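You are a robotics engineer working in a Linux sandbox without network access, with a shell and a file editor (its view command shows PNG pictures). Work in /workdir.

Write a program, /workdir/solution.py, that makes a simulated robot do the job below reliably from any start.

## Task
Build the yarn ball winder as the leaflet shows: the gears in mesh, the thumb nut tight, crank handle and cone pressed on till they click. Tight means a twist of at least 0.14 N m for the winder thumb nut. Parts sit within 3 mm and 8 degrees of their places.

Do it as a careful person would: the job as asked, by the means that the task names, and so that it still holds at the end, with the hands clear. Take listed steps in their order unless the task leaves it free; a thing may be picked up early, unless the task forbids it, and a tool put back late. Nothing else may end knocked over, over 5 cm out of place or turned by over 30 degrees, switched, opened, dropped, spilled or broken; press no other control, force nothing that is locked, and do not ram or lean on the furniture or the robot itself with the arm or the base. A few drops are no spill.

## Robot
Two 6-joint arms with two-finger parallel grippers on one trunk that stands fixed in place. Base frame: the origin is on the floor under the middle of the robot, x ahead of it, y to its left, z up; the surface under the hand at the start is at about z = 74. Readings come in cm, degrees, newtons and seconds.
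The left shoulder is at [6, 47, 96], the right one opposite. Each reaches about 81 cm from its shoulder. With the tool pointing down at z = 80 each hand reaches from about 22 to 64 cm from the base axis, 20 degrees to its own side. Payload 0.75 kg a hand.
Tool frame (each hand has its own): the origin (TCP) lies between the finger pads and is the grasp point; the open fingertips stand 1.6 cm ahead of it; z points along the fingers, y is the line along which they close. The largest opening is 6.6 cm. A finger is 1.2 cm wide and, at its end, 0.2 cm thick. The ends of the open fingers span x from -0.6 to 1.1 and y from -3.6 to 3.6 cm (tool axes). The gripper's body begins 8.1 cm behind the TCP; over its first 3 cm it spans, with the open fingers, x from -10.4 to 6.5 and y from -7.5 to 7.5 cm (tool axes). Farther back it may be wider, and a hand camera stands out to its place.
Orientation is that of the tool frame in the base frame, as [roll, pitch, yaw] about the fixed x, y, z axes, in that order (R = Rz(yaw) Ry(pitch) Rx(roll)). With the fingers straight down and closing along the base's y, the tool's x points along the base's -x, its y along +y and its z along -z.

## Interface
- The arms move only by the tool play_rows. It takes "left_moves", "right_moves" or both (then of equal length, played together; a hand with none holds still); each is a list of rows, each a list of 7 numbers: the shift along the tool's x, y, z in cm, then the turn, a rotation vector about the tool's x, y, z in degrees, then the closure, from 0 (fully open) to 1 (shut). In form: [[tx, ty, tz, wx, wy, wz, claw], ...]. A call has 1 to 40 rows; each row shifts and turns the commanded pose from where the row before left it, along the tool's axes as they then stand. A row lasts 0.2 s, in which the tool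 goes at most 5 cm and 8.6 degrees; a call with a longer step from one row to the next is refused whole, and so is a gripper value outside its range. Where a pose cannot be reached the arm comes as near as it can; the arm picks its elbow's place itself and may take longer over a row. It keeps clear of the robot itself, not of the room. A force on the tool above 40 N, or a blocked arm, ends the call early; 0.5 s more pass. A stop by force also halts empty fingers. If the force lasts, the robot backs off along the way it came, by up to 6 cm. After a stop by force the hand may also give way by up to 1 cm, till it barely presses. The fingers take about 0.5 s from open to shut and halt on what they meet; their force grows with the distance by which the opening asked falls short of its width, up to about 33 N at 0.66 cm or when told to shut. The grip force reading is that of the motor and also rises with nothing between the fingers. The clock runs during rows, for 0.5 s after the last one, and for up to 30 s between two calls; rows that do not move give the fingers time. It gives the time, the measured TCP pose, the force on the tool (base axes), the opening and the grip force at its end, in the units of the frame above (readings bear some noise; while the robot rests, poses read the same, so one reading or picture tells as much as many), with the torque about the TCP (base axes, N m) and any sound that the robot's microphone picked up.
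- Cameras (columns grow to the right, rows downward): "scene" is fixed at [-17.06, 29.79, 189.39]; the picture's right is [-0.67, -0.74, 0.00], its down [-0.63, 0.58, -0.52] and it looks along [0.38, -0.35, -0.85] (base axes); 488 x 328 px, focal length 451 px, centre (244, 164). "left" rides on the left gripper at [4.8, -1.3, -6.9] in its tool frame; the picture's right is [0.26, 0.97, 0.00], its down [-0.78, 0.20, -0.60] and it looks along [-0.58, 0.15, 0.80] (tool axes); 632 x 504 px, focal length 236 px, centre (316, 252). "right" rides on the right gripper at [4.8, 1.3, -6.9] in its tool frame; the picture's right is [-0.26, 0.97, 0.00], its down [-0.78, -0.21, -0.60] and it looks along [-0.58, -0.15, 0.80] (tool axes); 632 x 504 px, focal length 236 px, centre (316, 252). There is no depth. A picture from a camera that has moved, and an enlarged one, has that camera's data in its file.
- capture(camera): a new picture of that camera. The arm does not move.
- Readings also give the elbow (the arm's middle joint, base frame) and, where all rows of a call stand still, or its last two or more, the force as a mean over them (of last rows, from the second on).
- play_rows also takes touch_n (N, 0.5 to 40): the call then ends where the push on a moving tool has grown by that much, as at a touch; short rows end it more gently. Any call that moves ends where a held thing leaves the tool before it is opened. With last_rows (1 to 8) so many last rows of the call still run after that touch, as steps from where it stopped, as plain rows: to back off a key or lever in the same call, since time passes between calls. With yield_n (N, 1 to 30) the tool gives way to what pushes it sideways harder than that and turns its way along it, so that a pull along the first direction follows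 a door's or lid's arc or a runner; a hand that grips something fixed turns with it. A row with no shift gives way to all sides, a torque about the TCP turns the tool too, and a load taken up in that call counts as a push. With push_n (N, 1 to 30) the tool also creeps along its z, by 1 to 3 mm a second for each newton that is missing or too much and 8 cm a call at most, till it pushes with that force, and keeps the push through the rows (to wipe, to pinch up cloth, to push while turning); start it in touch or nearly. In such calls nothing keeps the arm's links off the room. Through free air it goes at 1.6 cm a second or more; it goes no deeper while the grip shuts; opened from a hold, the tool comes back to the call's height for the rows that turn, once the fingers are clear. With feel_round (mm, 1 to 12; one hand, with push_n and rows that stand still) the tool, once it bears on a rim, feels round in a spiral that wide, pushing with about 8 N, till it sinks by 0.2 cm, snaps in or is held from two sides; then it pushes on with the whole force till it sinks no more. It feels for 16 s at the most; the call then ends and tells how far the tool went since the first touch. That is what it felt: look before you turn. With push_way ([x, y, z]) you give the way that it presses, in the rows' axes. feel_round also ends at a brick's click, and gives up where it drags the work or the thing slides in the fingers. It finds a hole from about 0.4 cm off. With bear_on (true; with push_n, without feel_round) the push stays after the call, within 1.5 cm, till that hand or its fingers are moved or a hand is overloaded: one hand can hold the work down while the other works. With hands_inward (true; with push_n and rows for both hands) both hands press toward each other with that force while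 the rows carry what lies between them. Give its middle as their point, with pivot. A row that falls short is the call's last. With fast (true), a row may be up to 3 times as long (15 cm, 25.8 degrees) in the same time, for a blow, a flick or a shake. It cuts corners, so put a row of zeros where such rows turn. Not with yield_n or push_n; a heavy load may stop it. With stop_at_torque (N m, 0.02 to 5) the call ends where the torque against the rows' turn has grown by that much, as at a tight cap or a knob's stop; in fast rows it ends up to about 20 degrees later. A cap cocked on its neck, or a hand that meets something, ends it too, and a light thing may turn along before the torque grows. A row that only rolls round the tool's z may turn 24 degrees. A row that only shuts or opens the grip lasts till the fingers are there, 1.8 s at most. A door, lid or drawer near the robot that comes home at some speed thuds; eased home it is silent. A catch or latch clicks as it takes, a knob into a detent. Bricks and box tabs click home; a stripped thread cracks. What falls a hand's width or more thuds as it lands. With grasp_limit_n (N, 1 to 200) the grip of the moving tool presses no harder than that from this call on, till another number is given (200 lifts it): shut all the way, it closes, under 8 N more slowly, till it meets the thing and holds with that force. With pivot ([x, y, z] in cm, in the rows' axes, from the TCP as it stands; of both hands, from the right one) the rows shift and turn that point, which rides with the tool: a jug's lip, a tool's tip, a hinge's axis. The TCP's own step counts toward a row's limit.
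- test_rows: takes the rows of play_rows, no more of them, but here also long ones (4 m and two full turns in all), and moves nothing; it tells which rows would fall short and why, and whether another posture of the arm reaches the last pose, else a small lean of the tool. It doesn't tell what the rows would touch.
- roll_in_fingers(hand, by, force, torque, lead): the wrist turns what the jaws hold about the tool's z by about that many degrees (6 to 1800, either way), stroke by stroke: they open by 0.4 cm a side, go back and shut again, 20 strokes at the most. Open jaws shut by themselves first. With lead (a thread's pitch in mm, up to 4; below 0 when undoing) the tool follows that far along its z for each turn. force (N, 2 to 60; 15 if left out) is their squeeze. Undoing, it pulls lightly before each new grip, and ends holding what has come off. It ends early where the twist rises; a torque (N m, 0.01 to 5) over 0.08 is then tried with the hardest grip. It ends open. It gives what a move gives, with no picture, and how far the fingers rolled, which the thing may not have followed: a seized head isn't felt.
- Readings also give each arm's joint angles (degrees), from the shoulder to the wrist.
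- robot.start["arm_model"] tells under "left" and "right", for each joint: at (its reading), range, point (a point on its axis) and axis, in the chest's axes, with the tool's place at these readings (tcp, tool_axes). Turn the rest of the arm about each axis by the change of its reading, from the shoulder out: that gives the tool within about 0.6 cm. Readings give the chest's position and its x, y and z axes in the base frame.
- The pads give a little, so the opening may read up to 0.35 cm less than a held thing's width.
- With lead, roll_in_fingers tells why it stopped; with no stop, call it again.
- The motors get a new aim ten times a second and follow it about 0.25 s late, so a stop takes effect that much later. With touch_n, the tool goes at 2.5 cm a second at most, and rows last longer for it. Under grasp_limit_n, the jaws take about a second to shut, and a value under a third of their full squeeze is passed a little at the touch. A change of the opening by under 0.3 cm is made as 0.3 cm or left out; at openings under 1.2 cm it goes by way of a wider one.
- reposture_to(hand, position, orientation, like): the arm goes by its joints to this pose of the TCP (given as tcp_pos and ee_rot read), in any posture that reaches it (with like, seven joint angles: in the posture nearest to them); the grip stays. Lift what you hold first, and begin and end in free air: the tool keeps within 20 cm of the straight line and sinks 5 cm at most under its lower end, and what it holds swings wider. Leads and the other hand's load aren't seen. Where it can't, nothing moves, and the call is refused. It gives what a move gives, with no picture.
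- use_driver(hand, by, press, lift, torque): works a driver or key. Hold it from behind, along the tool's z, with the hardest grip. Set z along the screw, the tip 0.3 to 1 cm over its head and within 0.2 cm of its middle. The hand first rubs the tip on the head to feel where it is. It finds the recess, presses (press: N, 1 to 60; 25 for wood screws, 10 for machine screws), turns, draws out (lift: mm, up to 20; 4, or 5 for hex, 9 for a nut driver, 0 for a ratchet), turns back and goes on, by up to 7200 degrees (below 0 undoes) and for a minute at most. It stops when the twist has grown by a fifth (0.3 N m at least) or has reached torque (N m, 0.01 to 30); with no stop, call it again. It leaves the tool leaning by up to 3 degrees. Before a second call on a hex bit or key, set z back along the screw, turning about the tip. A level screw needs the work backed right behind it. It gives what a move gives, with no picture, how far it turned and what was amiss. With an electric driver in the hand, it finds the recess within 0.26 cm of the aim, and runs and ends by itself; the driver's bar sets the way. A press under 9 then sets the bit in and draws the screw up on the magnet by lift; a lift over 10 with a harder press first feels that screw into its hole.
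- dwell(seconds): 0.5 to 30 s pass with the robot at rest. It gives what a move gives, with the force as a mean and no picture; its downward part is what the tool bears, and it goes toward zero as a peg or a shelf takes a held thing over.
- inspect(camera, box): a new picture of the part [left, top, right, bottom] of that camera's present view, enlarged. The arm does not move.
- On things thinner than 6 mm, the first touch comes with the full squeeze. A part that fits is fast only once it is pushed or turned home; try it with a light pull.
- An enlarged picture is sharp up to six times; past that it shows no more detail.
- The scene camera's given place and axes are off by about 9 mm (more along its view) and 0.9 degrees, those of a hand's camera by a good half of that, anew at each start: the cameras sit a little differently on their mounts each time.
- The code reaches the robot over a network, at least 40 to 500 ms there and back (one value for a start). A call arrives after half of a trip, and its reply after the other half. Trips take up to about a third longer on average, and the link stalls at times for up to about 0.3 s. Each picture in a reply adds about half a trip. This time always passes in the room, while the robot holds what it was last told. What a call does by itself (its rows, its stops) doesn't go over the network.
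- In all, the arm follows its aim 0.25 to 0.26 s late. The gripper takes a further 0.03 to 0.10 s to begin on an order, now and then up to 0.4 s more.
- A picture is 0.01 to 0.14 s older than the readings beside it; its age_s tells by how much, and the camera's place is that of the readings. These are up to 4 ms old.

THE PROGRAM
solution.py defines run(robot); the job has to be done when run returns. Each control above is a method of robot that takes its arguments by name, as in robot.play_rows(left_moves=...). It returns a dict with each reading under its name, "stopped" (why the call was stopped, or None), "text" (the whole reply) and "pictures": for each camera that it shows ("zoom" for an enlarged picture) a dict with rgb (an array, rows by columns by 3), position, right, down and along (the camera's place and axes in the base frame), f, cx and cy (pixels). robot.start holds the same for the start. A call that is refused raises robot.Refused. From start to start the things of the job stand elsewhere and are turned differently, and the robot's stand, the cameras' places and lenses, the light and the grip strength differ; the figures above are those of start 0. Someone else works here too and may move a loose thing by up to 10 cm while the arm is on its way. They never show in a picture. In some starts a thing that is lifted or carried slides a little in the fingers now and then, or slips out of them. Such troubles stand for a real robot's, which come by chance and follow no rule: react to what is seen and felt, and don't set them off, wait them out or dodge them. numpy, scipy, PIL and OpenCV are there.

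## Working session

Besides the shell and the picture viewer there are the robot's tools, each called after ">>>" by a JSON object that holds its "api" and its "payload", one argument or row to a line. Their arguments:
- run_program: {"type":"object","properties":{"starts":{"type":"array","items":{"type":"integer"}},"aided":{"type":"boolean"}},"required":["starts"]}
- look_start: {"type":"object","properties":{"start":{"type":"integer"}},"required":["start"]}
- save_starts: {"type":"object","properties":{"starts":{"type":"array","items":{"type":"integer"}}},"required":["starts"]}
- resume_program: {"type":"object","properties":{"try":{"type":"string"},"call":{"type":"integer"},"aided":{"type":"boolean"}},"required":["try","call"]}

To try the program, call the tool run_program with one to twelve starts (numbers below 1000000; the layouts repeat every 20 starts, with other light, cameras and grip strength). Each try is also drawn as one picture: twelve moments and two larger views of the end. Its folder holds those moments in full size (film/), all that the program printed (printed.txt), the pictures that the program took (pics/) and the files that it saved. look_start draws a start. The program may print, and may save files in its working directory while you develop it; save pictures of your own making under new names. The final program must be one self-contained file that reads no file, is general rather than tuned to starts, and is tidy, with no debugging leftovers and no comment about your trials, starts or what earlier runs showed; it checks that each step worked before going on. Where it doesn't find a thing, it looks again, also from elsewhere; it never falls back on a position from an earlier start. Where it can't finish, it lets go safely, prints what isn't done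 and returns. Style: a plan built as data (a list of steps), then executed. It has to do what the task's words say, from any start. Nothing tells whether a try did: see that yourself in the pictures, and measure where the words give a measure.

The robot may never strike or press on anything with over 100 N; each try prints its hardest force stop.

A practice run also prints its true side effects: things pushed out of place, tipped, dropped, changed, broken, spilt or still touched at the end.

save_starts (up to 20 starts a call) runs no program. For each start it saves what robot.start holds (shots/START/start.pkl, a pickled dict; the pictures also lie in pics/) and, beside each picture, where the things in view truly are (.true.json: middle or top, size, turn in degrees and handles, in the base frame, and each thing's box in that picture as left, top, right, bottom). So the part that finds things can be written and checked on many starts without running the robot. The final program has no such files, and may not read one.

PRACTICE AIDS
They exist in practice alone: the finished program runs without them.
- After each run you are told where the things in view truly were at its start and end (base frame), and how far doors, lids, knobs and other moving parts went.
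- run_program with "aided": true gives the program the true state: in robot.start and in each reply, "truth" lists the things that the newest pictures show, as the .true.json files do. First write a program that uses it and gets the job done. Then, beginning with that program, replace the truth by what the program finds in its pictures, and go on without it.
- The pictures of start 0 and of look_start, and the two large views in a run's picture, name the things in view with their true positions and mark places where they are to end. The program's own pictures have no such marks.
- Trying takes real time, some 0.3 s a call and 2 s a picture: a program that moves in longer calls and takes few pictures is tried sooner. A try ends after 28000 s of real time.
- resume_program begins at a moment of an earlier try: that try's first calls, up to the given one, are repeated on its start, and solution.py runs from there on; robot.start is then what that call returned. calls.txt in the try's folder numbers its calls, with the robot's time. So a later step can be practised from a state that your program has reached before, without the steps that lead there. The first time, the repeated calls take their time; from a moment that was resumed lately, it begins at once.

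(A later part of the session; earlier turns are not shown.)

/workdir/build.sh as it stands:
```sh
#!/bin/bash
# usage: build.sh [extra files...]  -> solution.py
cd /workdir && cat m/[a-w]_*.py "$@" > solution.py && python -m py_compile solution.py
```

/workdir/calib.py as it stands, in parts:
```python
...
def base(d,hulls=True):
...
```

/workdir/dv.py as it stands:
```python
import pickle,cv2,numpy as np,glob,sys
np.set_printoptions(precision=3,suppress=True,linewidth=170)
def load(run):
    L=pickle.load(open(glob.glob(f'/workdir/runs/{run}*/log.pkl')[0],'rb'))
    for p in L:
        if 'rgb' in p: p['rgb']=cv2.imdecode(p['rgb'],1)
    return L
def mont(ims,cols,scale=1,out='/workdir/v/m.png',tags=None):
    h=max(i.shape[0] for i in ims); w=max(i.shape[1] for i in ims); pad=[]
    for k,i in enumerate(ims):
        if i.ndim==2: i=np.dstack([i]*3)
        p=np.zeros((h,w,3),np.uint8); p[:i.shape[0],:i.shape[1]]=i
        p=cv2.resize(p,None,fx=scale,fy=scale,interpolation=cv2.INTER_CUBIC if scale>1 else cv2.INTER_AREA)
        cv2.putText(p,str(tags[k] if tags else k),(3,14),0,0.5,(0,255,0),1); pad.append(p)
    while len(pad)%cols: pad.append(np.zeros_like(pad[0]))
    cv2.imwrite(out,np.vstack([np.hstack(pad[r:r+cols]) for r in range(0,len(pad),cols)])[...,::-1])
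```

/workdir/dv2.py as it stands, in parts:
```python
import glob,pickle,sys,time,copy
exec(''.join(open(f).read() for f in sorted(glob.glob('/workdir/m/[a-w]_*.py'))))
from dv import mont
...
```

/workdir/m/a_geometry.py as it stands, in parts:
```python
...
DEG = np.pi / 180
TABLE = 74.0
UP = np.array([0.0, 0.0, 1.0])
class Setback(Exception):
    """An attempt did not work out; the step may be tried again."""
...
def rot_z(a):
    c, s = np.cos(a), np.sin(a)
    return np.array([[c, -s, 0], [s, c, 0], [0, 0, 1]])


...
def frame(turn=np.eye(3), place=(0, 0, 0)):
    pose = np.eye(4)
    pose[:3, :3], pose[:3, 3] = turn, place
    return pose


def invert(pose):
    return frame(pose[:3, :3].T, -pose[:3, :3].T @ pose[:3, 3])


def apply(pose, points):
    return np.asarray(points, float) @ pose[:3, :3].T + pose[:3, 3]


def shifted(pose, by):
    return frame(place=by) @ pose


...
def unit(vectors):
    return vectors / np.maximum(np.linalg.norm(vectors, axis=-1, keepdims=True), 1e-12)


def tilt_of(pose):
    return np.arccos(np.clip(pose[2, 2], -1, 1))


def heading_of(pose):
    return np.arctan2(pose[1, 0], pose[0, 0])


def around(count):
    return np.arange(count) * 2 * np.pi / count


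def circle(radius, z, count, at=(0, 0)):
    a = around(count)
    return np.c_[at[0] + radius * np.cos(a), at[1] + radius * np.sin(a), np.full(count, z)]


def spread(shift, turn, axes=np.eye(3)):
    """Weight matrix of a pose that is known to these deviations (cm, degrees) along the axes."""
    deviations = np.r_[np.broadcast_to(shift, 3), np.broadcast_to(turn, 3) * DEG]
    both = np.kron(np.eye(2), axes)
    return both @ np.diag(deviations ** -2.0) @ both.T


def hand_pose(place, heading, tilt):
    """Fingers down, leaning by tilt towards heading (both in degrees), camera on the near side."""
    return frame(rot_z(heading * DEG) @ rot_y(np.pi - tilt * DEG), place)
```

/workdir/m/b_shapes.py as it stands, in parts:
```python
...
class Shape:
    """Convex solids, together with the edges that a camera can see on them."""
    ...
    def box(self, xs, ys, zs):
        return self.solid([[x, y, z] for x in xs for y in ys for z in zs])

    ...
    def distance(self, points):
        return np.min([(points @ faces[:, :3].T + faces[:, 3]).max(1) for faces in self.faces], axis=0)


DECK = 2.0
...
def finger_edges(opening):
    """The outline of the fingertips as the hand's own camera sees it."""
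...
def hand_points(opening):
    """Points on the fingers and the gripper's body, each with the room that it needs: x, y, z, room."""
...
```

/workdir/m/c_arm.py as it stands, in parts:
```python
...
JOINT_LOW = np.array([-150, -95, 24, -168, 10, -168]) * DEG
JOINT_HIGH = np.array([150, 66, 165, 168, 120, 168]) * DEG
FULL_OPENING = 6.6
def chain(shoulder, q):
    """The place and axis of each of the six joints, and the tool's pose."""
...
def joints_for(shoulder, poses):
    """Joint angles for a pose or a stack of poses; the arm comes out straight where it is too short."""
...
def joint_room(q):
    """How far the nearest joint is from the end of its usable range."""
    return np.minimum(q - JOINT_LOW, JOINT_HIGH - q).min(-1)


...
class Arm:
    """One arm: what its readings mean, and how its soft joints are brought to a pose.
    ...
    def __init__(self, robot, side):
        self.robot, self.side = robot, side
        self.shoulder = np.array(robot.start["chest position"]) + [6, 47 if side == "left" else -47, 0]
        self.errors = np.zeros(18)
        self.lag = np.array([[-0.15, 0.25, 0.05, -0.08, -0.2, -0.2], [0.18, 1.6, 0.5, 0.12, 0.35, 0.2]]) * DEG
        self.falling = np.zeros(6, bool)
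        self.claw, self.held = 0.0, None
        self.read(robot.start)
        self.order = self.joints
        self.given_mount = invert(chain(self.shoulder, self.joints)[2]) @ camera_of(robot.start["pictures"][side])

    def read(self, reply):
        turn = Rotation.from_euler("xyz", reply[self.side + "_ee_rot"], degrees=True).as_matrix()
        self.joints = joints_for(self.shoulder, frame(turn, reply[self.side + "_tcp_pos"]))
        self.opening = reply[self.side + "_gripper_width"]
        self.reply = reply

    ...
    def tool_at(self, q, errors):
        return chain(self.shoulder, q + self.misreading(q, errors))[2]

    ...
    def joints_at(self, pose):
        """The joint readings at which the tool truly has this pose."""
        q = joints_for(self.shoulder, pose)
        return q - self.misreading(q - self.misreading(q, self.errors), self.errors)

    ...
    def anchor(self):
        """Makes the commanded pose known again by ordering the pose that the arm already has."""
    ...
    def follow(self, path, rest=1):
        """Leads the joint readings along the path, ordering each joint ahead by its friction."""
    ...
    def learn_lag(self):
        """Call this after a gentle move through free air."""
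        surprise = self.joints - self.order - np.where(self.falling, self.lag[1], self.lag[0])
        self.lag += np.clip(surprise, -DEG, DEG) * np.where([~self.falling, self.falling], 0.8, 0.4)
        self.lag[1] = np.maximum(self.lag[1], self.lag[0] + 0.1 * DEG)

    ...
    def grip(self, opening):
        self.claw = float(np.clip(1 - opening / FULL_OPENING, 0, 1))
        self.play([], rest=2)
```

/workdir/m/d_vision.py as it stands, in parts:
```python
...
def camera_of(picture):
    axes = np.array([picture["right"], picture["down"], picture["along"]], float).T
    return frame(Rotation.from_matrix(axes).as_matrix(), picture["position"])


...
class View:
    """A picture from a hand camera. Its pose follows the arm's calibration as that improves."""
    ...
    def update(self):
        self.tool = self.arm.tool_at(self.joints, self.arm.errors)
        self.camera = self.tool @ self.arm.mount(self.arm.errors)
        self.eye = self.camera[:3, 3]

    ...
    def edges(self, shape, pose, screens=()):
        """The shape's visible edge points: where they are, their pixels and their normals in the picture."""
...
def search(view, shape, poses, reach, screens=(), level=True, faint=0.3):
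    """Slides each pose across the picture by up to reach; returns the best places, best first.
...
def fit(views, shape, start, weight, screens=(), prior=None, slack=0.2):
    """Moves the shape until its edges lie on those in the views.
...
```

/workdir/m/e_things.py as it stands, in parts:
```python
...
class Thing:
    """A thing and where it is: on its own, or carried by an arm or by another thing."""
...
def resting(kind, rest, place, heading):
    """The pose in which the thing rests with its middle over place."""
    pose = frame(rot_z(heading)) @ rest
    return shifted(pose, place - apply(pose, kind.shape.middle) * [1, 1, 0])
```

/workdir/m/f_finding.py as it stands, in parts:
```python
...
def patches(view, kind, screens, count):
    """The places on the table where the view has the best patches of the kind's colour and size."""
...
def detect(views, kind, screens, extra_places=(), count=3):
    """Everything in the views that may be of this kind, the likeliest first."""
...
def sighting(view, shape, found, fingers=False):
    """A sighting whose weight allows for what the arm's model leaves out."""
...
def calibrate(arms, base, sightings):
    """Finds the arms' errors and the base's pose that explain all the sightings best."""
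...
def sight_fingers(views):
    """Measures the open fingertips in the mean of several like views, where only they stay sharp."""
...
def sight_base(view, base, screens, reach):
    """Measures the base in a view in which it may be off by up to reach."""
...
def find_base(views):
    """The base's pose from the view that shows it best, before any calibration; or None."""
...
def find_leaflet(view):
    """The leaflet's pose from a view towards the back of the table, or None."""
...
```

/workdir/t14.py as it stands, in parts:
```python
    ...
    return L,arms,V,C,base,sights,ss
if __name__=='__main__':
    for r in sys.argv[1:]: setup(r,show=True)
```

View /workdir/runs/010_start22/film.png

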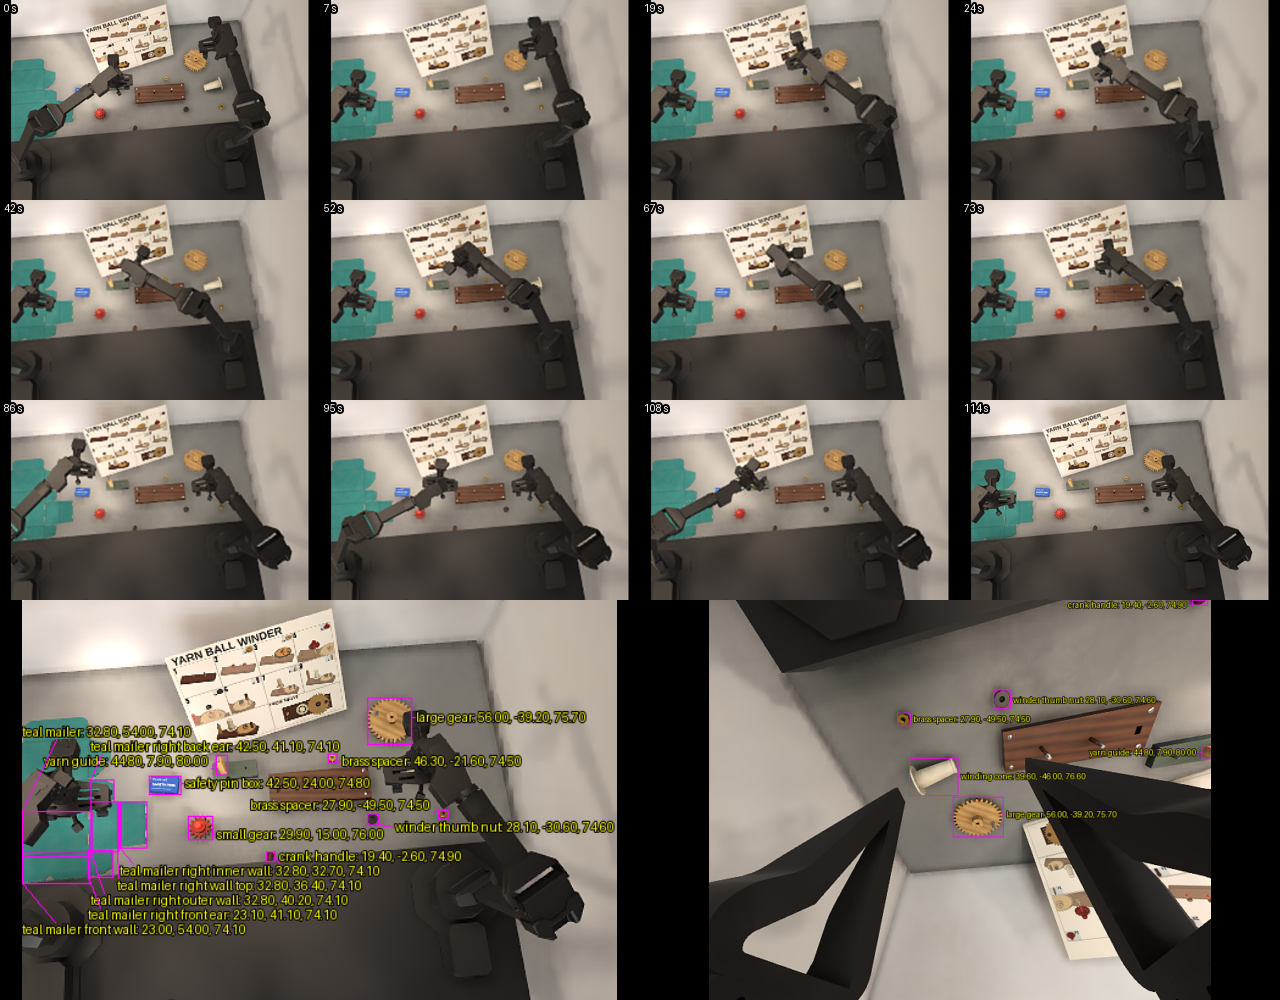

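```bash
cd /workdir && cat > m/g_bench.py <<'E'


# ---------------------------------------------------------------- moving among the things

WALL = -62.0
ROBOT_DECK = Kind("robot's deck", Shape().box((-20, 18.5), (-62, 62), (80.5, 83.5)), None, 0, UPRIGHT, [0])
UNSEEN = Kind("things not yet found", Shape().box((15, 90), (-62, 30), (TABLE, TABLE + 12)), None, 0, UPRIGHT, [0])
PARKING = {"left": hand_pose((27, 33, 106), -15, 0), "right": hand_pose((27, -36, 106), 15, 0)}
TRAVEL_LEVELS = (0, 79, 81, 83, 86, 90, 95, 100, 106)


class Bench:
    """The two arms and everything that is known to stand around them."""

    def __init__(self, robot):
        self.robot = robot
        self.arms = [Arm(robot, "right"), Arm(robot, "left")]
        self.things = [Thing(ROBOT_DECK, frame())]
        self.base = self.home = None

    def named(self, name):
        return [thing for thing in self.things if thing.name == name]

    def others(self, *left_out):
        return [thing for thing in self.things if thing not in left_out]

    def loose(self):
        return [thing for thing in self.things if thing.kind.grip and not thing.fitted]

    def room(self, tools, points, left_out=()):
        """For each tool pose, by how much the points (x, y, z, room needed) stay clear of everything."""
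        places = np.einsum("kij,nj->kni", tools[:, :3, :3], points[:, :3]) + tools[:, None, :3, 3]
        gaps = np.minimum(places[..., 2] - (TABLE - 0.3), places[..., 1] - WALL)
        for thing in self.others(*left_out):
            local = apply(invert(thing.pose), places)
            near = ((local > thing.shape.corners.min(0) - 3) & (local < thing.shape.corners.max(0) + 3)).all(-1)
            if near.any():
                gaps[near] = np.minimum(gaps[near], thing.shape.distance(local[near]))
        return np.minimum(gaps - points[:, 3], 2).min(1)

    def route(self, arm, start, goal, points, left_out=(), margin=1.0):
        """The lowest clear way between two tool poses, as joint angles at its corners; or None."""
        ends = np.array([start, goal])
        at_ends = self.room(ends, points, left_out) - 0.15
        for level in TRAVEL_LEVELS:
            if 0 < level < ends[:, 2, 3].min():
                continue
            raised = [shifted(pose, UP * max(level - pose[2, 3], 0)) for pose in ends]
            middle = [np.clip(arm.joints_at(pose), JOINT_LOW, JOINT_HIGH) for pose in raised]
            corners = [arm.joints_at(start), *middle, arm.joints_at(goal)]
            tools = np.array([arm.tool_at(q, arm.errors) for q in eased(corners, 1.5 * DEG)])
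            gone = np.linalg.norm(tools[:, None, :3, 3] - ends[:, :3, 3], axis=2)
            if (self.room(tools, points, left_out) >= np.minimum((at_ends + 0.2 * gone).min(1), margin)).all():
                return corners
        return None

    def travel(self, arm, goal):
        """Takes the hand, with whatever it holds, to the goal; the other hand gets out of its way first."""
        for other in self.arms:
            if other is not arm and np.linalg.norm((other.pose - PARKING[other.side])[:3, 3]) > 4:
                self.go(other, PARKING[other.side])
        self.go(arm, goal)

    def go(self, arm, goal):
        points = moving_points(arm.opening, arm.held, arm.held and arm.held.local)
        corners = self.route(arm, arm.pose, goal, points, [arm.held])
        if corners is None:
            raise Setback(f"the {arm.side} hand has no clear way")
        arm.follow(eased(corners, (3 if arm.held else 4) * DEG), rest=2)
        arm.learn_lag()


def eased(corners, step):
    """Joint angles along the corners, about step apart, slowing down at each corner."""
    path = [corners[0]]
    for a, b in zip(corners, corners[1:]):
        span = abs((b - a) * [1, 1, 1, 0.6, 0.6, 0.5]).max()
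        if span > 0.05 * DEG:
            shares = np.linspace(0, 1, int(span / step) + 4)[1:]
            path += [a + (b - a) * share ** 2 * (3 - 2 * share) for share in shares]
    return path


def moving_points(opening, held=None, local=None):
    """The points of the hand, and of the thing that it holds at the pose local."""
    if held is None:
        return hand_points(opening)
    skin = apply(local, np.r_[held.shape.corners, held.shape.points])
    return np.r_[hand_points(opening), np.c_[skin, np.zeros(len(skin))]]


def strain(q):
    """The cost of a posture: it rises near the ends of the joints' ranges, and is infinite beyond them."""
    room = np.minimum(q - JOINT_LOW, JOINT_HIGH - q)
    return np.where(room.min(-1) > 0, np.exp(-abs(room) / (10 * DEG)).sum(-1), np.inf)
E
cat > m/h_looking.py <<'E'


# ---------------------------------------------------------------- looking

OVERVIEWS = {"right": [((27, -36, 106), 15, 0), ((41, -38, 106), 15, 12), ((44, -18, 106), 15, 28),
                       ((38, -12, 104), 20, 8), ((26, -10, 106), 15, 0)],
             "left": [((27, 16, 106), -15, 0), ((41, 16, 106), -15, 14)]}
SECOND_VIEWS = {"right": [((30, -46, 101), 0, 0), ((48, -40, 101), 0, 20), ((48, -24, 101), 40, 25),
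                          ((34, -24, 101), -20, 0), ((42, -4, 101), 50, 25)],
                "left": [((46, 18, 101), -30, 28), ((40, 2, 101), -50, 25), ((28, 4, 101), -30, 0)]}
WANTED = ((LARGE_GEAR, 1), (FULL_HOLDER, 1), (SMALL_GEAR, 1), (CONE, 1), (SPACER, 2), (NUT, 1), (CRANK, 1))
CONVINCING = 0.6


def enlarged(arm, box):
    return arm.robot.inspect(camera=arm.side, box=[int(edge) for edge in box])["pictures"]["zoom"]


def look(arm, points):
    """A view that is enlarged as far as it can be and still show the points."""
    lens = arm.robot.start["pictures"][arm.side]
    size = np.array(np.shape(lens["rgb"])[1::-1])
    local = apply(invert(arm.pose @ arm.mount(arm.errors)), points)
    pixels = np.clip(local[:, :2] / np.maximum(local[:, 2:], 1) * lens["f"] + [lens["cx"], lens["cy"]], 0, size)
    span = size * np.clip(((np.ptp(pixels, axis=0) + 24) / size).max(), 0.25, 1)
    corner = np.clip((pixels.min(0) + pixels.max(0) - span) / 2, 0, size - span)
    return View(arm, enlarged(arm, np.r_[corner, corner + span].round()))


def surroundings(thing, margin):
    """The corners of a box that reaches margin beyond the thing, sideways."""
    corners = apply(thing.pose, thing.shape.corners)
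    return np.concatenate([corners + [x, y, 0] for x in (-margin, margin) for y in (-margin, margin)])


def overview(arm):
    """All that the camera sees beyond the fingers, put together from two enlarged halves."""
    height, width = np.shape(arm.robot.start["pictures"][arm.side]["rgb"])[:2]
    halves = [enlarged(arm, (left, 0, left + width / 2, height / 2)) for left in (0, width / 2)]
    left, right = [np.asarray(half["rgb"], float) for half in halves]
    right *= np.median((left[:, -1] + 1) / (right[:, 0] + 1), axis=0)
    return View(arm, {**halves[0], "rgb": np.hstack([left, right]).clip(0, 255).astype(np.uint8)})


def sweep(bench, stations, fingers=None):
    """Overviews from all the stations. If given, fingers collects close views of each hand's fingertips."""
    views = []
    for arm in bench.arms:
        arm.grip(FULL_OPENING)
        for number, station in enumerate(stations[arm.side]):
            bench.travel(arm, hand_pose(*station))
            views.append(overview(arm))
            if fingers is not None and number < 3:
                height, width = np.shape(arm.robot.start["pictures"][arm.side]["rgb"])[:2]
                fingers[arm].append(View(arm, enlarged(arm, np.array([width, height] * 2) * [0.25, 0.25, 0.75, 0.75])))
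    return views


def vantages(bench, arm, point, distance):
    """Reachable, clear hand poses from which the camera sees the point at that distance, past the fingers."""
    mount = arm.mount(arm.errors)
    aim = apply(mount, unit(np.array([0, -0.45, 1])) * distance)
    poses = np.array([hand_pose(point, heading, tilt) @ frame(place=-aim)
                      for heading in range(-180, 180, 20) for tilt in (0, 12, 24, 36, 48, -12, -24, -36)])
    poses = poses[joint_room(joints_for(arm.shoulder, poses)) > 6 * DEG]
    return poses[bench.room(poses, hand_points(FULL_OPENING)) > 1] if len(poses) else poses


def varied(arm, poses, count):
    """That many of the poses, in postures as different as may be."""
    joints, chosen = joints_for(arm.shoulder, poses) * [2, 2, 2, 1, 1, 0.5], []
    apart = np.linalg.norm(joints - np.median(joints, axis=0), axis=1) * -1
    while len(chosen) < min(count, len(poses)):
        chosen.append(apart.argmax())
        apart = np.linalg.norm(joints[:, None] - joints[chosen], axis=2).min(1)
    return sorted(poses[chosen], key=lambda pose: joints_for(arm.shoulder, pose)[5])


def calibrate_on_base(bench, views, fingers, reaches):
    for reach in reaches:
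        fits = [(view, sight_base(view, bench.base, (), reach)) for view in views]
        calibrate(bench.arms, bench.base, fingers + [sighting(view, BASE.shape, found) for view, found in fits
                                                     if found.score > 0.4 and found.count > 90])
        for view in views:
            view.update()
    bench.home = bench.base.pose


def find_things(bench, views):
    """Adds what is still missing, as far as the views show it. Returns the names of what they do not."""
    missing = []
    for kind, count in WANTED:
        wanted = count - len(bench.named(kind.name))
        for find in candidates(bench, views, kind) if wanted else ():
            thing = Thing(kind, find.pose)
            if wanted and all(np.linalg.norm(thing.middle - other.middle) > 1.5 for other in bench.named(kind.name)):
                bench.things.append(thing)
                wanted -= 1
                if kind is FULL_HOLDER:
                    thing.kind, thing.shape = HOLDER, HOLDER.shape
                    bench.things.append(Thing(GUIDE, thing.pose @ GUIDE_IN_HOLDER))
        missing += [kind.name] * wanted
    return missing


def candidates(bench, views, kind, left_out=None):
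    """Convincing finds of the kind. What has the base's colour is also sought all over the base."""
    on_base = [apply(bench.base.pose, (x, 0, DECK)) for x in (-9, 0, 9)] if kind.colour == BASE.colour else []
    return [find for find in detect(views, kind, bench.others(left_out), on_base) if find.merit > CONVINCING]


def survey(bench):
    """Finds the base, calibrates both arms on it, and finds all the parts."""
    for arm in bench.arms:
        arm.anchor()
    unseen = Thing(UNSEEN, frame())
    bench.things = [bench.things[0], unseen]
    close_views = {arm: [] for arm in bench.arms}
    views = sweep(bench, OVERVIEWS, close_views)
    fingers = [sight_fingers(close_views[arm])[0] for arm in bench.arms]
    pose = find_base(views)
    if pose is None:
        views += sweep(bench, SECOND_VIEWS)
        pose = find_base(views)
    if pose is None:
        raise Setback("the base is nowhere to be seen")
    bench.base = Thing(BASE, pose)
    calibrate_on_base(bench, views, fingers, (5, 1.5))
    leaflet = find_leaflet(max(views, key=lambda view: view.camera[0, 2]))
    bench.things += [bench.base] + ([] if leaflet is None else [Thing(LEAFLET, leaflet)])
    of_base = []
    for arm, count in zip(bench.arms[::-1], (4, 6)):
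        for pose in varied(arm, vantages(bench, arm, bench.base.middle, 25), count):
            bench.travel(arm, pose)
            of_base.append(look(arm, surroundings(bench.base, 1)))
    calibrate_on_base(bench, views + of_base, fingers, (3, 1, 0.4))
    if find_things(bench, views + of_base):
        missing = find_things(bench, views + of_base + sweep(bench, SECOND_VIEWS))
        if missing:
            print("Not found:", ", ".join(missing))
    bench.things.remove(unseen)
E
cat > x_dev.py <<'E'


# ================= development only
import pickle, time, traceback, base64, zlib
LOG = []
np.set_printoptions(precision=2, suppress=True, linewidth=200)
_View_init = View.__init__
TRUTH = {}
def _view_init(self, arm, picture):
    _View_init(self, arm, picture)
    if not getattr(arm.robot, 'is_dev', False): return
    self.number = len(LOG)
    rgb = np.asarray(picture['rgb']).clip(0, 255).astype(np.uint8)
    LOG.append(dict(side=arm.side, joints=arm.joints, opening=arm.opening, errors=arm.errors, f=picture['f'], cx=picture['cx'], cy=picture['cy'], call=arm.robot.calls,
                    rgb=cv2.imencode('.jpg', rgb, [1, 95, cv2.IMWRITE_JPEG_SAMPLING_FACTOR, cv2.IMWRITE_JPEG_SAMPLING_FACTOR_444])[1],
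                    state=state_of(BENCH[0]) if BENCH else None, truth=arm.robot.truth))
View.__init__ = _view_init
BENCH = []
KINDS = {k: v for k, v in globals().items() if isinstance(v, Kind)}
def state_of(bench):
    ids = {id(t): i for i, t in enumerate(bench.things)}; ids.update({id(a): a.side for a in bench.arms}); ids[id(None)] = None
    return dict(things=[dict(kind=[k for k, v in KINDS.items() if v is t.kind][0], local=t.local, pose=t.pose, fitted=t.fitted, carrier=ids.get(id(t.carrier))) for t in bench.things], home=bench.home,
                arms=[dict({k: getattr(a, k) for k in ('errors', 'falling', 'claw', 'order', 'given_mount', 'shoulder', 'joints', 'opening')}, lag=a.lag.copy(), held=ids.get(id(a.held))) for a in bench.arms])
def restore(bench, st, offline=False):
    bench.things = [Thing(KINDS[t['kind']], t['local']) for t in st['things']]
    arms = {a.side: a for a in bench.arms}
    for th, t in zip(bench.things, st['things']):
        th.fitted = t['fitted']; c = t['carrier']
        th.carrier = None if c is None else arms[c] if isinstance(c, str) else bench.things[c]
    bench.home = st['home']; bench.base = (bench.named('base') or [None])[0]
    for a, d in zip(bench.arms, st['arms']):
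        for k, v in d.items():
            if offline or k not in ('joints', 'opening'): setattr(a, k, v)
        a.held = None if d['held'] is None else bench.things[d['held']]
class DevRobot:
    is_dev = True
    def __init__(self, robot, calls=0):
        self.r = robot; self.start = robot.start; self.Refused = robot.Refused; self.calls = calls; self.truth = robot.start.get('truth'); self.trace = []
    def __getattr__(self, name):
        f = getattr(self.r, name)
        def call(**kw):
            self.calls += 1
            r = f(**kw)
            if r.get('truth'): self.truth = [t for t in r['truth'] if 'size' in t]
            if name not in ('inspect', 'capture'): self.trace.append((self.calls, name, kw, {k: v for k, v in r.items() if k not in ('pictures', 'truth')}))
            return r
        return call
STATES = {}
def mark(bench, name):
    STATES[name] = (bench.robot.calls, state_of(bench))
def dump(bench):
    pickle.dump(dict(views=LOG, states=STATES, trace=bench.robot.trace, lens={s: {k: (v if k != 'rgb' else np.shape(v)) for k, v in bench.robot.start['pictures'][s].items()} for s in ('left', 'right')}), open('log.pkl', 'wb'))
E
cat > x_run1.py <<'E'

def run(robot):
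    bench = Bench(DevRobot(robot)); BENCH.append(bench); t=time.time()
    try:
        survey(bench)
        print('base', bench.base.pose[:3,3], round(heading_of(bench.base.pose)/DEG), [t.name for t in bench.things[1:]].__len__(), 'cpu', round(time.process_time()), 'real', round(time.time()-t))
        mark(bench, 'surveyed')
    except Exception:
        traceback.print_exc(file=__import__('sys').stdout)
    dump(bench)
E
./build.sh x_dev.py x_run1.py && echo ok
```

```text
ok
```

```bash
cd /workdir && python - <<'E'
p='m/g_bench.py'; s=open(p).read()
s=s.replace('''UNSEEN = Kind("things not yet found", Shape().box((15, 90), (-62, 30), (TABLE, TABLE + 12)), None, 0, UPRIGHT, [0])
''','')
s=s.replace('''    """The two arms and everything that is known to stand around them."""
''','''    """The two arms and everything that is known to stand around them.

    The hands stay above floor, which is high until the things have been found.
    home is where the calibration put the base; each close look at the base may shift it a little from there.
    """
''')
s=s.replace("        self.base = self.home = None\n","        self.floor = TABLE + 12\n        self.base = self.home = None\n")
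s=s.replace("places[..., 2] - (TABLE - 0.3)","places[..., 2] - self.floor")
open(p,'w').write(s)
p='m/h_looking.py'; s=open(p).read()
s=s.replace('''    unseen = Thing(UNSEEN, frame())
    bench.things = [bench.things[0], unseen]
''','''    del bench.things[1:]
''').replace("    bench.things.remove(unseen)\n","    bench.floor = TABLE - 0.3\n")
s=s.replace('''    lens = arm.robot.start["pictures"][arm.side]
    size = np.array(np.shape(lens["rgb"])[1::-1])
    local = apply(invert(arm.pose @ arm.mount(arm.errors)), points)
    pixels = np.clip(local[:, :2] / np.maximum(local[:, 2:], 1) * lens["f"] + [lens["cx"], lens["cy"]], 0, size)
''','''    size = arm.picture_size
    local = apply(invert(arm.pose @ arm.mount(arm.errors)), points)
    pixels = np.clip(local[:, :2] / np.maximum(local[:, 2:], 1) * arm.focal + size / 2, 0, size)
''')
s=s.replace('''    height, width = np.shape(arm.robot.start["pictures"][arm.side]["rgb"])[:2]
    halves''','''    width, height = arm.picture_size
    halves''')
s=s.replace('''                height, width = np.shape(arm.robot.start["pictures"][arm.side]["rgb"])[:2]
                fingers[arm].append(View(arm, enlarged(arm, np.array([width, height] * 2) * [0.25, 0.25, 0.75, 0.75])))
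''','''                fingers[arm].append(View(arm, enlarged(arm, np.r_[0.25 * arm.picture_size, 0.75 * arm.picture_size])))
''')
open(p,'w').write(s)
p='m/c_arm.py'; s=open(p).read()
s=s.replace('''        self.given_mount = invert(chain(self.shoulder, self.joints)[2]) @ camera_of(robot.start["pictures"][side])
''','''        picture = robot.start["pictures"][side]
        self.given_mount = invert(chain(self.shoulder, self.joints)[2]) @ camera_of(picture)
        self.focal, self.picture_size = picture["f"], np.array(np.shape(picture["rgb"])[1::-1])
''')
open(p,'w').write(s)
p='x_dev.py'; s=open(p).read()
s=s.replace("home=bench.home,","home=bench.home, floor=bench.floor,").replace("bench.home = st['home'];","bench.home = st['home']; bench.floor = st['floor'];")
open(p,'w').write(s)
E
./build.sh x_dev.py x_run1.py && echo ok
```

```text
ok
```

>>> {"api": "run_program", "payload": {
  "starts": [0,1],
  "aided": true
}}

```text
start 0: the program ran to its end; ended at 112 s after 54 calls; force stops 0; side effects: none; picture: runs/011_start0/film.png
truly, at the start (base frame, cm): brass spacer middle [31.8, 10.5, 74.5], turned 23.0 degrees; brass spacer middle [22.8, -25.4, 74.5], turned 44.0 degrees; large gear middle [38.0, -42.6, 75.7], turned 104.0 degrees; small gear middle [49.3, -2.7, 76.0], turned 88.0 degrees; yarn guide middle [45.2, 13.0, 80.0], turned -90.0 degrees; winder thumb nut middle [21.4, -6.6, 74.6], turned -87.0 degrees; crank handle middle [40.6, -4.1, 76.9], turned -117.0 degrees; winding cone middle [52.4, -18.4, 76.6], turned -33.0 degrees; parts holder middle [45.2, 10.0, 75.6], turned -90.0 degrees; safety pin box middle [42.5, 29.0, 74.8], turned -97.0 degrees; leaflet middle [67.1, -6.3, 87.3], turned -90.0 degrees;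 teal mailer right inner wall middle [32.8, 37.7, 74.1], turned to 0.0 degrees (shut 90.0, open 0.0); teal mailer right wall top middle [32.8, 41.4, 74.1], turned to 0.0 degrees (shut 90.0, open 0.0); teal mailer right outer wall middle [32.8, 45.2, 74.1], turned to 0.0 degrees (shut 90.0, open 0.0)
truly, at the end (base frame, cm): brass spacer middle [31.8, 10.5, 74.5], turned 23.0 degrees; brass spacer middle [22.8, -25.4, 74.5], turned 44.0 degrees; large gear middle [38.0, -42.6, 75.7], turned 104.0 degrees; small gear middle [49.3, -2.7, 76.0], turned 88.0 degrees; yarn guide middle [45.2, 13.0, 80.0], turned -90.0 degrees; winder thumb nut middle [21.4, -6.6, 74.6], turned -87.0 degrees; crank handle middle [40.6, -4.1, 76.9], turned -117.0 degrees; winding cone middle [52.4, -18.4, 76.6], turned -33.0 degrees; teal mailer right inner wall middle [32.8, 37.7, 74.1], turned to 0.0 degrees (shut 90.0, open 0.0); teal mailer right wall top middle [32.8, 41.4, 74.1], turned to 0.0 degrees (shut 90.0, open 0.0); teal mailer right outer wall middle [32.8, 45.2, 74.1], turned to 0.0 degrees (shut 90.0, open 0.0); safety pin box middle [42.5, 29.0, 74.8], turned -97.0 degrees; teal mailer right front ear middle [23.1, 46.1, 74.1], turned to -0.0 degrees (shut 90.0, open 0.0); teal mailer right back ear middle [42.5, 46.1, 74.1], turned to 0.0 degrees (shut 90.0, open 0.0); parts holder middle [45.2, 10.0, 75.6], turned -90.0 degrees; teal mailer front wall middle [23.0, 59.0, 74.1], turned to 0.0 degrees (shut 90.0, open 0.0)
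truly, parts that move: teal mailer right inner wall turns from 90 (shut) to 0 (open) degrees: 0 at the start, 0 to 0 on the way, 0 at the end; teal mailer right wall top turns from 90 (shut) to 0 (open) degrees: 0 at the start, 0 to 0 on the way, 0 at the end; teal mailer right outer wall turns from 90 (shut) to 0 (open) degrees: 0 at the start, 0 to 0 on the way, 0 at the end; teal mailer right front ear turns from 90 (shut) to 0 (open) degrees: -0 at the start, -0 to -0 on the way, -0 at the end; teal mailer right back ear turns from 90 (shut) to 0 (open) degrees: 0 at the start, 0 to 0 on the way, 0 at the end; teal mailer front wall turns from 90 (shut) to 0 (open) degrees: 0 at the start, 0 to 0 on the way, 0 at the end
base [ 38.81 -11.86  73.98] -89 11 cpu 44 real 165

start 1: the program ran to its end; ended at 155 s after 81 calls; force stops 0; side effects: none; picture: runs/011_start1/film.png
truly, at the start (base frame, cm): brass spacer middle [42.6, 9.2, 74.5], turned -38.0 degrees; brass spacer middle [59.5, -14.1, 74.5], turned -99.0 degrees; large gear middle [55.4, -37.5, 75.7], turned -177.0 degrees; small gear middle [59.4, -2.3, 76.0], turned -80.0 degrees; yarn guide middle [54.7, 15.2, 80.0], turned -105.0 degrees; winder thumb nut middle [37.1, 3.8, 74.6], turned 152.0 degrees; crank handle middle [31.7, 10.2, 74.9], turned 133.0 degrees; winding cone middle [60.8, -20.8, 76.6], turned 33.0 degrees; parts holder middle [54.0, 12.3, 75.6], turned -105.0 degrees; safety pin box middle [52.5, 29.0, 74.8], turned -97.0 degrees; teal mailer right inner wall middle [42.8, 37.7, 74.1], turned to 0.0 degrees (shut 90.0, open 0.0); teal mailer right wall top middle [42.8, 41.4, 74.1], turned to 0.0 degrees (shut 90.0, open 0.0); teal mailer right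 front ear middle [33.1, 46.1, 74.1], turned to -0.0 degrees (shut 90.0, open 0.0); teal mailer right outer wall middle [42.8, 45.2, 74.1], turned to 0.0 degrees (shut 90.0, open 0.0)
truly, at the end (base frame, cm): brass spacer middle [42.6, 9.2, 74.5], turned -38.0 degrees; brass spacer middle [59.5, -14.1, 74.5], turned -99.0 degrees; large gear middle [55.4, -37.5, 75.7], turned -177.0 degrees; small gear middle [59.4, -2.3, 76.0], turned -80.0 degrees; yarn guide middle [54.7, 15.2, 80.0], turned -105.0 degrees; winder thumb nut middle [37.1, 3.8, 74.6], turned 152.0 degrees; crank handle middle [31.7, 10.2, 74.9], turned 133.0 degrees; winding cone middle [60.8, -20.8, 76.6], turned 33.0 degrees; teal mailer right front ear middle [33.1, 46.1, 74.1], turned to -0.0 degrees (shut 90.0, open 0.0); teal mailer right inner wall middle [42.8, 37.7, 74.1], turned to 0.0 degrees (shut 90.0, open 0.0); teal mailer right wall top middle [42.8, 41.4, 74.1], turned to 0.0 degrees (shut 90.0, open 0.0); parts holder middle [54.0, 12.3, 75.6], turned -105.0 degrees; teal mailer right outer wall middle [42.8, 45.2, 74.1], turned to 0.0 degrees (shut 90.0, open 0.0); safety pin box middle [52.5, 29.0, 74.8], turned -97.0 degrees; teal mailer front wall middle [33.0, 59.0, 74.1], turned to 0.0 degrees (shut 90.0, open 0.0); teal mailer right back ear middle [52.5, 46.1, 74.1], turned to 0.0 degrees (shut 90.0, open 0.0)
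truly, parts that move: teal mailer right inner wall turns from 90 (shut) to 0 (open) degrees: 0 at the start, 0 to 0 on the way, 0 at the end; teal mailer right wall top turns from 90 (shut) to 0 (open) degrees: 0 at the start, 0 to 0 on the way, 0 at the end; teal mailer right front ear turns from 90 (shut) to 0 (open) degrees: -0 at the start, -0 to -0 on the way, -0 at the end; teal mailer right outer wall turns from 90 (shut) to 0 (open) degrees: 0 at the start, 0 to 0 on the way, 0 at the end; teal mailer front wall turns from 90 (shut) to 0 (open) degrees: 0 at the start, 0 to 0 on the way, 0 at the end; teal mailer right lid wing turns from 90 (shut) to 0 (open) degrees: 0 at the start, 0 to 0 on the way, 0 at the end; teal mailer right back ear turns from 90 (shut) to 0 (open) degrees: 0 at the start, 0 to 0 on the way, 0 at the end
base [ 48.44 -12.67  74.01] -90 11 cpu 65 real 229
```

```bash
cd /workdir && cat > dv3.py <<'E'
import glob,pickle,sys,time,copy
exec(''.join(open(f).read() for f in sorted(glob.glob('/workdir/m/[a-w]_*.py')))+open('/workdir/x_dev.py').read())
from dv import mont
def load(run): return pickle.load(open(sorted(glob.glob(f'/workdir/runs/{run}*/log.pkl'))[-1],'rb'))
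class Fake:
    class Refused(Exception): pass
    def __init__(s,lens=None):
        s.start=pickle.load(open('/workdir/shots/0/start.pkl','rb'))
def bench_at(st):
    b=Bench(Fake()); restore(b,st,True); return b
def view_at(L,i,bench=None):
    p=L['views'][i]; b=bench or bench_at(p['state']); a=[a for a in b.arms if a.side==p['side']][0]
    a.joints,a.opening=p['joints'],p['opening']
    v=View(a,dict(rgb=cv2.imdecode(p['rgb'],1),f=p['f'],cx=p['cx'],cy=p['cy'])); v.number=i; return b,v
def overlay(v,things,k=1,screens=None):
    img=cv2.resize(v.rgb,None,fx=k,fy=k,interpolation=cv2.INTER_CUBIC)
    for t in things:
        if len(t.shape.points)+len(t.shape.flanks)==0: continue
        for u in v.edges(t.shape,t.pose,[o for o in (things if screens is None else screens) if o is not t])[1]: cv2.circle(img,tuple((((u*k)-.5)*16).astype(int)),14,(0,255,0),-1,cv2.LINE_AA,4)
    cv2.putText(img,str(getattr(v,'number','')),(4,22),0,.7,(255,255,0),2)
    return img
def show(run,idx,cols=3,scale=.66,later=0,plain=False):
    L=load(run); ims=[]
    for i in idx:
        i%=len(L['views']); st=L['views'][min(i+later,len(L['views'])-1)]['state'] if later<99 else list(L['states'].values())[-1][1]
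        b,v=view_at(L,i,bench_at(st)); ims.append(overlay(v,[] if plain else b.things))
    mont(ims,cols,scale)
if __name__=='__main__':
    show(sys.argv[1],eval(sys.argv[2]),*map(eval,sys.argv[3:]))
E
python - <<'E'
__name__='x'; exec(open('/workdir/dv3.py').read())
for r in('011_start0','011_start1'):
    L=load(r); b=bench_at(L['states']['surveyed'][1]); print(len(L['views']))
    for t in b.things[1:]: print('  ',t.name,t.middle,round(heading_of(t.pose)/DEG),round(tilt_of(t.pose)/DEG))
    for a in b.arms: print(a.errors[:12]/DEG,a.errors[12:15],a.errors[15:]/DEG,a.lag/DEG)
show('011_start1',range(14,24),4,.5,99)
E
```

```text
24
   base [ 38.811 -11.857  77.481] -89 0
   leaflet [68.02  -4.212 87.238] -89 0
   large gear [ 39.32  -41.978  75.576] 105 0
   holder [45.454 10.74  75.601] -89 0
   yarn guide [45.393 13.751 79.994] -89 0
   small gear [49.848 -1.745 75.835] 11 0
   cone [ 53.151 -17.432  76.591] 73 102
   spacer [32.037 11.04  74.457] 0 0
   spacer [ 23.642 -25.041  74.48 ] 0 0
   thumb nut [21.823 -6.234 74.669] 0 0
   crank handle [41.137 -3.41  76.898] 51 90
[-0.118 -0.615  0.794  2.82  -3.63   1.58   0.     0.059 -0.127  0.094 -0.036  0.   ] [-0.322  0.148  0.941] [-0.108  0.1    0.691] [[-0.116  0.549 -0.144  0.063  0.019 -0.007]
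 [-0.016  1.303  0.654  0.163  0.449  0.119]]
[ 2.442 -1.117  0.278 -2.958  2.504 -0.113  0.     0.084  0.035 -0.193 -0.708 -0.   ] [ 0.12   0.271 -0.067] [ 0.152 -0.246  0.024] [[-0.212  0.414  0.408 -0.294 -0.323 -0.407]
 [ 0.04   1.256  0.673  0.086 -0.061 -0.039]]
32
   base [ 48.445 -12.666  77.505] -90 0
   leaflet [78.685 -9.607 87.234] -94 1
   large gear [ 55.629 -37.658  75.595] -177 0
   holder [54.376 12.332 75.584] -105 0
   yarn guide [55.131 15.22  79.994] -105 0
   small gear [59.781 -2.302 75.967] 23 0
   cone [ 61.168 -21.033  76.427] -66 101
   spacer [42.801  9.124 74.475] 0 0
   spacer [ 59.77  -14.29   74.487] 0 0
   thumb nut [37.312  3.717 74.71 ] 0 0
   crank handle [32.019 10.201 74.627] -120 88
[ 0.983  0.104 -0.172 -3.039 -0.271 -1.619  0.     0.013 -0.02   0.202  0.027 -0.   ] [-0.393 -0.351  0.917] [ 0.16  -0.679 -0.207] [[-0.099  0.516 -0.239  0.024 -0.309  0.321]
 [ 0.131  1.587  0.785  0.124  0.219  0.421]]
[ 0.12  -0.016 -0.011 -0.341 -0.46  -0.639  0.     0.001 -0.019 -0.251 -0.224  0.   ] [-0.186  0.212 -0.475] [0.021 0.135 0.361] [[-0.184  0.444 -0.204 -0.316 -0.224 -0.169]
 [ 0.099  1.325  1.158  0.136  0.372  0.072]]
```

View /workdir/v/m.png

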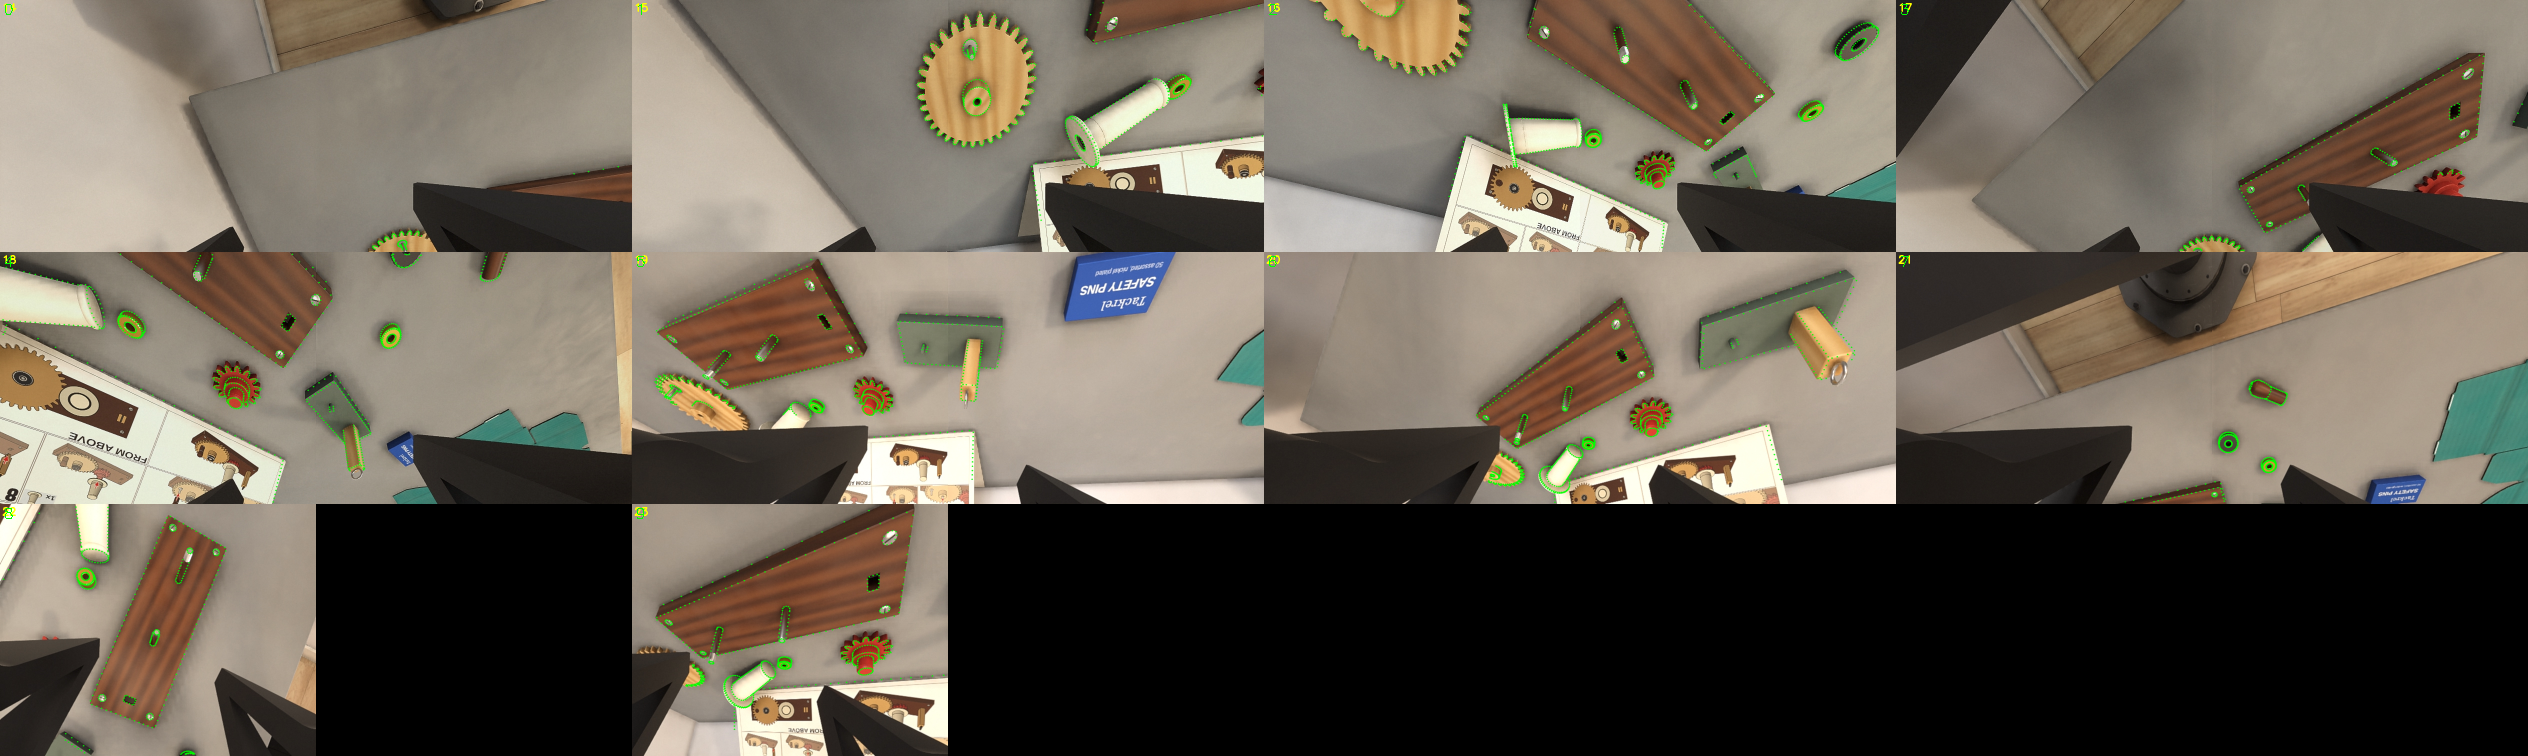

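```bash
cd /workdir && python - <<'E'
__name__='x'; exec(open('/workdir/dv3.py').read())
L=load('011_start1')
ims=[]
for i,p in enumerate(L['views'][:14]):
    b,v=view_at(L,i)
    if v.rgb.shape[1]>700:
        for place in patches(v,BASE,(),2):
            poses=[resting(BASE,frame(),place,h) for h in BASE.headings]
            out=[]
            for pose in search(v,BASE.shape,poses,6)[:2]:
                for twin in around(2):
                    f=fit([v],BASE.shape,pose@frame(rot_z(twin)),spread(3,3),slack=1.2); f=fit([v],BASE.shape,f.pose,spread(3,3),slack=.5); out.append((round(float(f.score),2),f.count,f.pose[:3,3].round(0).tolist(),round(heading_of(f.pose)/DEG)))
            print(i,place,out)
        ims.append(v.rgb)
for r in('011_start0','011_start1'):
    L=load(r); b=bench_at(L['states']['surveyed'][1])
    for i in(12,13):
        _,v=view_at(L,i,b); t=Thing(BASE,v.tool); t.shape=finger_edges(6.6); ims.append(overlay(v,[t]))
mont(ims,3,.5)
E
```

```text
0 [ 46.75 -22.    74.  ] [(0.14, 96, [46.0, -22.0, 74.0], 110), (0.15, 66, [43.0, -22.0, 78.0], -69), (0.19, 66, [50.0, -21.0, 73.0], 177), (0.21, 67, [50.0, -21.0, 75.0], -4)]
2 [49.   -2.25 74.  ] [(0.31, 221, [48.0, -5.0, 76.0], 86), (0.26, 230, [48.0, -5.0, 76.0], -95), (0.31, 221, [48.0, -5.0, 76.0], 86), (0.24, 221, [48.0, -4.0, 76.0], -94)]
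2 [ 48.25 -12.    74.  ] [(0.41, 242, [48.0, -11.0, 75.0], 86), (0.77, 242, [48.0, -11.0, 76.0], -93), (0.38, 242, [48.0, -14.0, 76.0], 87), (0.34, 241, [48.0, -12.0, 76.0], -93)]
4 [49. -4. 74.] [(0.31, 143, [48.0, -4.0, 71.0], 87), (0.22, 144, [47.0, -4.0, 73.0], -94), (0.3, 140, [47.0, -4.0, 72.0], 87), (0.21, 144, [47.0, -4.0, 73.0], -95)]
4 [ 48.25 -13.75  74.  ] [(0.47, 110, [46.0, -14.0, 73.0], 88), (0.24, 107, [45.0, -16.0, 75.0], -94), (0.33, 116, [47.0, -15.0, 71.0], 86), (0.24, 107, [45.0, -16.0, 75.0], -94)]
6 [ 45.25 -16.75  74.  ] [(0.39, 233, [46.0, -15.0, 74.0], 87), (0.25, 234, [46.0, -16.0, 74.0], -93), (0.39, 233, [46.0, -15.0, 74.0], 87), (0.22, 232, [45.0, -16.0, 74.0], -96)]
6 [46.  -6.5 74. ] [(0.37, 214, [46.0, -6.0, 74.0], 87), (0.26, 214, [46.0, -6.0, 74.0], -93), (0.37, 214, [46.0, -6.0, 74.0], 87), (0.27, 213, [46.0, -5.0, 74.0], -93)]
7 [ 43.75 -14.75  74.  ] [(0.55, 120, [46.0, -13.0, 74.0], 87), (0.76, 135, [46.0, -13.0, 74.0], -93), (0.46, 126, [45.0, -16.0, 73.0], 87), (0.28, 135, [45.0, -16.0, 74.0], -95)]
7 [44. -5. 74.] [(0.35, 132, [46.0, -7.0, 73.0], 87), (0.24, 107, [45.0, -6.0, 75.0], -94), (0.34, 119, [45.0, -7.0, 75.0], 87), (0.28, 110, [45.0, -6.0, 75.0], -92)]
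8 [46.5  0.5 74. ] [(0.53, 38, [48.0, -2.0, 74.0], 1), (0.53, 38, [48.0, -2.0, 74.0], -179), (0.52, 38, [48.0, -2.0, 74.0], 2), (0.52, 38, [48.0, -2.0, 74.0], -178)]
8 [31.   10.75 74.  ] [(0.25, 233, [29.0, 12.0, 73.0], 90), (0.22, 234, [29.0, 12.0, 73.0], -90), (0.25, 233, [29.0, 12.0, 73.0], 90), (0.22, 234, [29.0, 12.0, 73.0], -90)]
10 [47.75 -5.75 74.  ] [(0.39, 242, [47.0, -11.0, 75.0], 90), (0.42, 242, [47.0, -11.0, 75.0], -90), (0.39, 242, [47.0, -11.0, 75.0], 90), (0.45, 242, [48.0, -12.0, 73.0], -91)]
10 [ 47.5  -15.75  74.  ] [(0.38, 242, [47.0, -12.0, 75.0], 90), (0.71, 242, [48.0, -12.0, 73.0], -90), (0.4, 242, [48.0, -12.0, 73.0], 89), (0.71, 242, [48.0, -12.0, 73.0], -90)]
```

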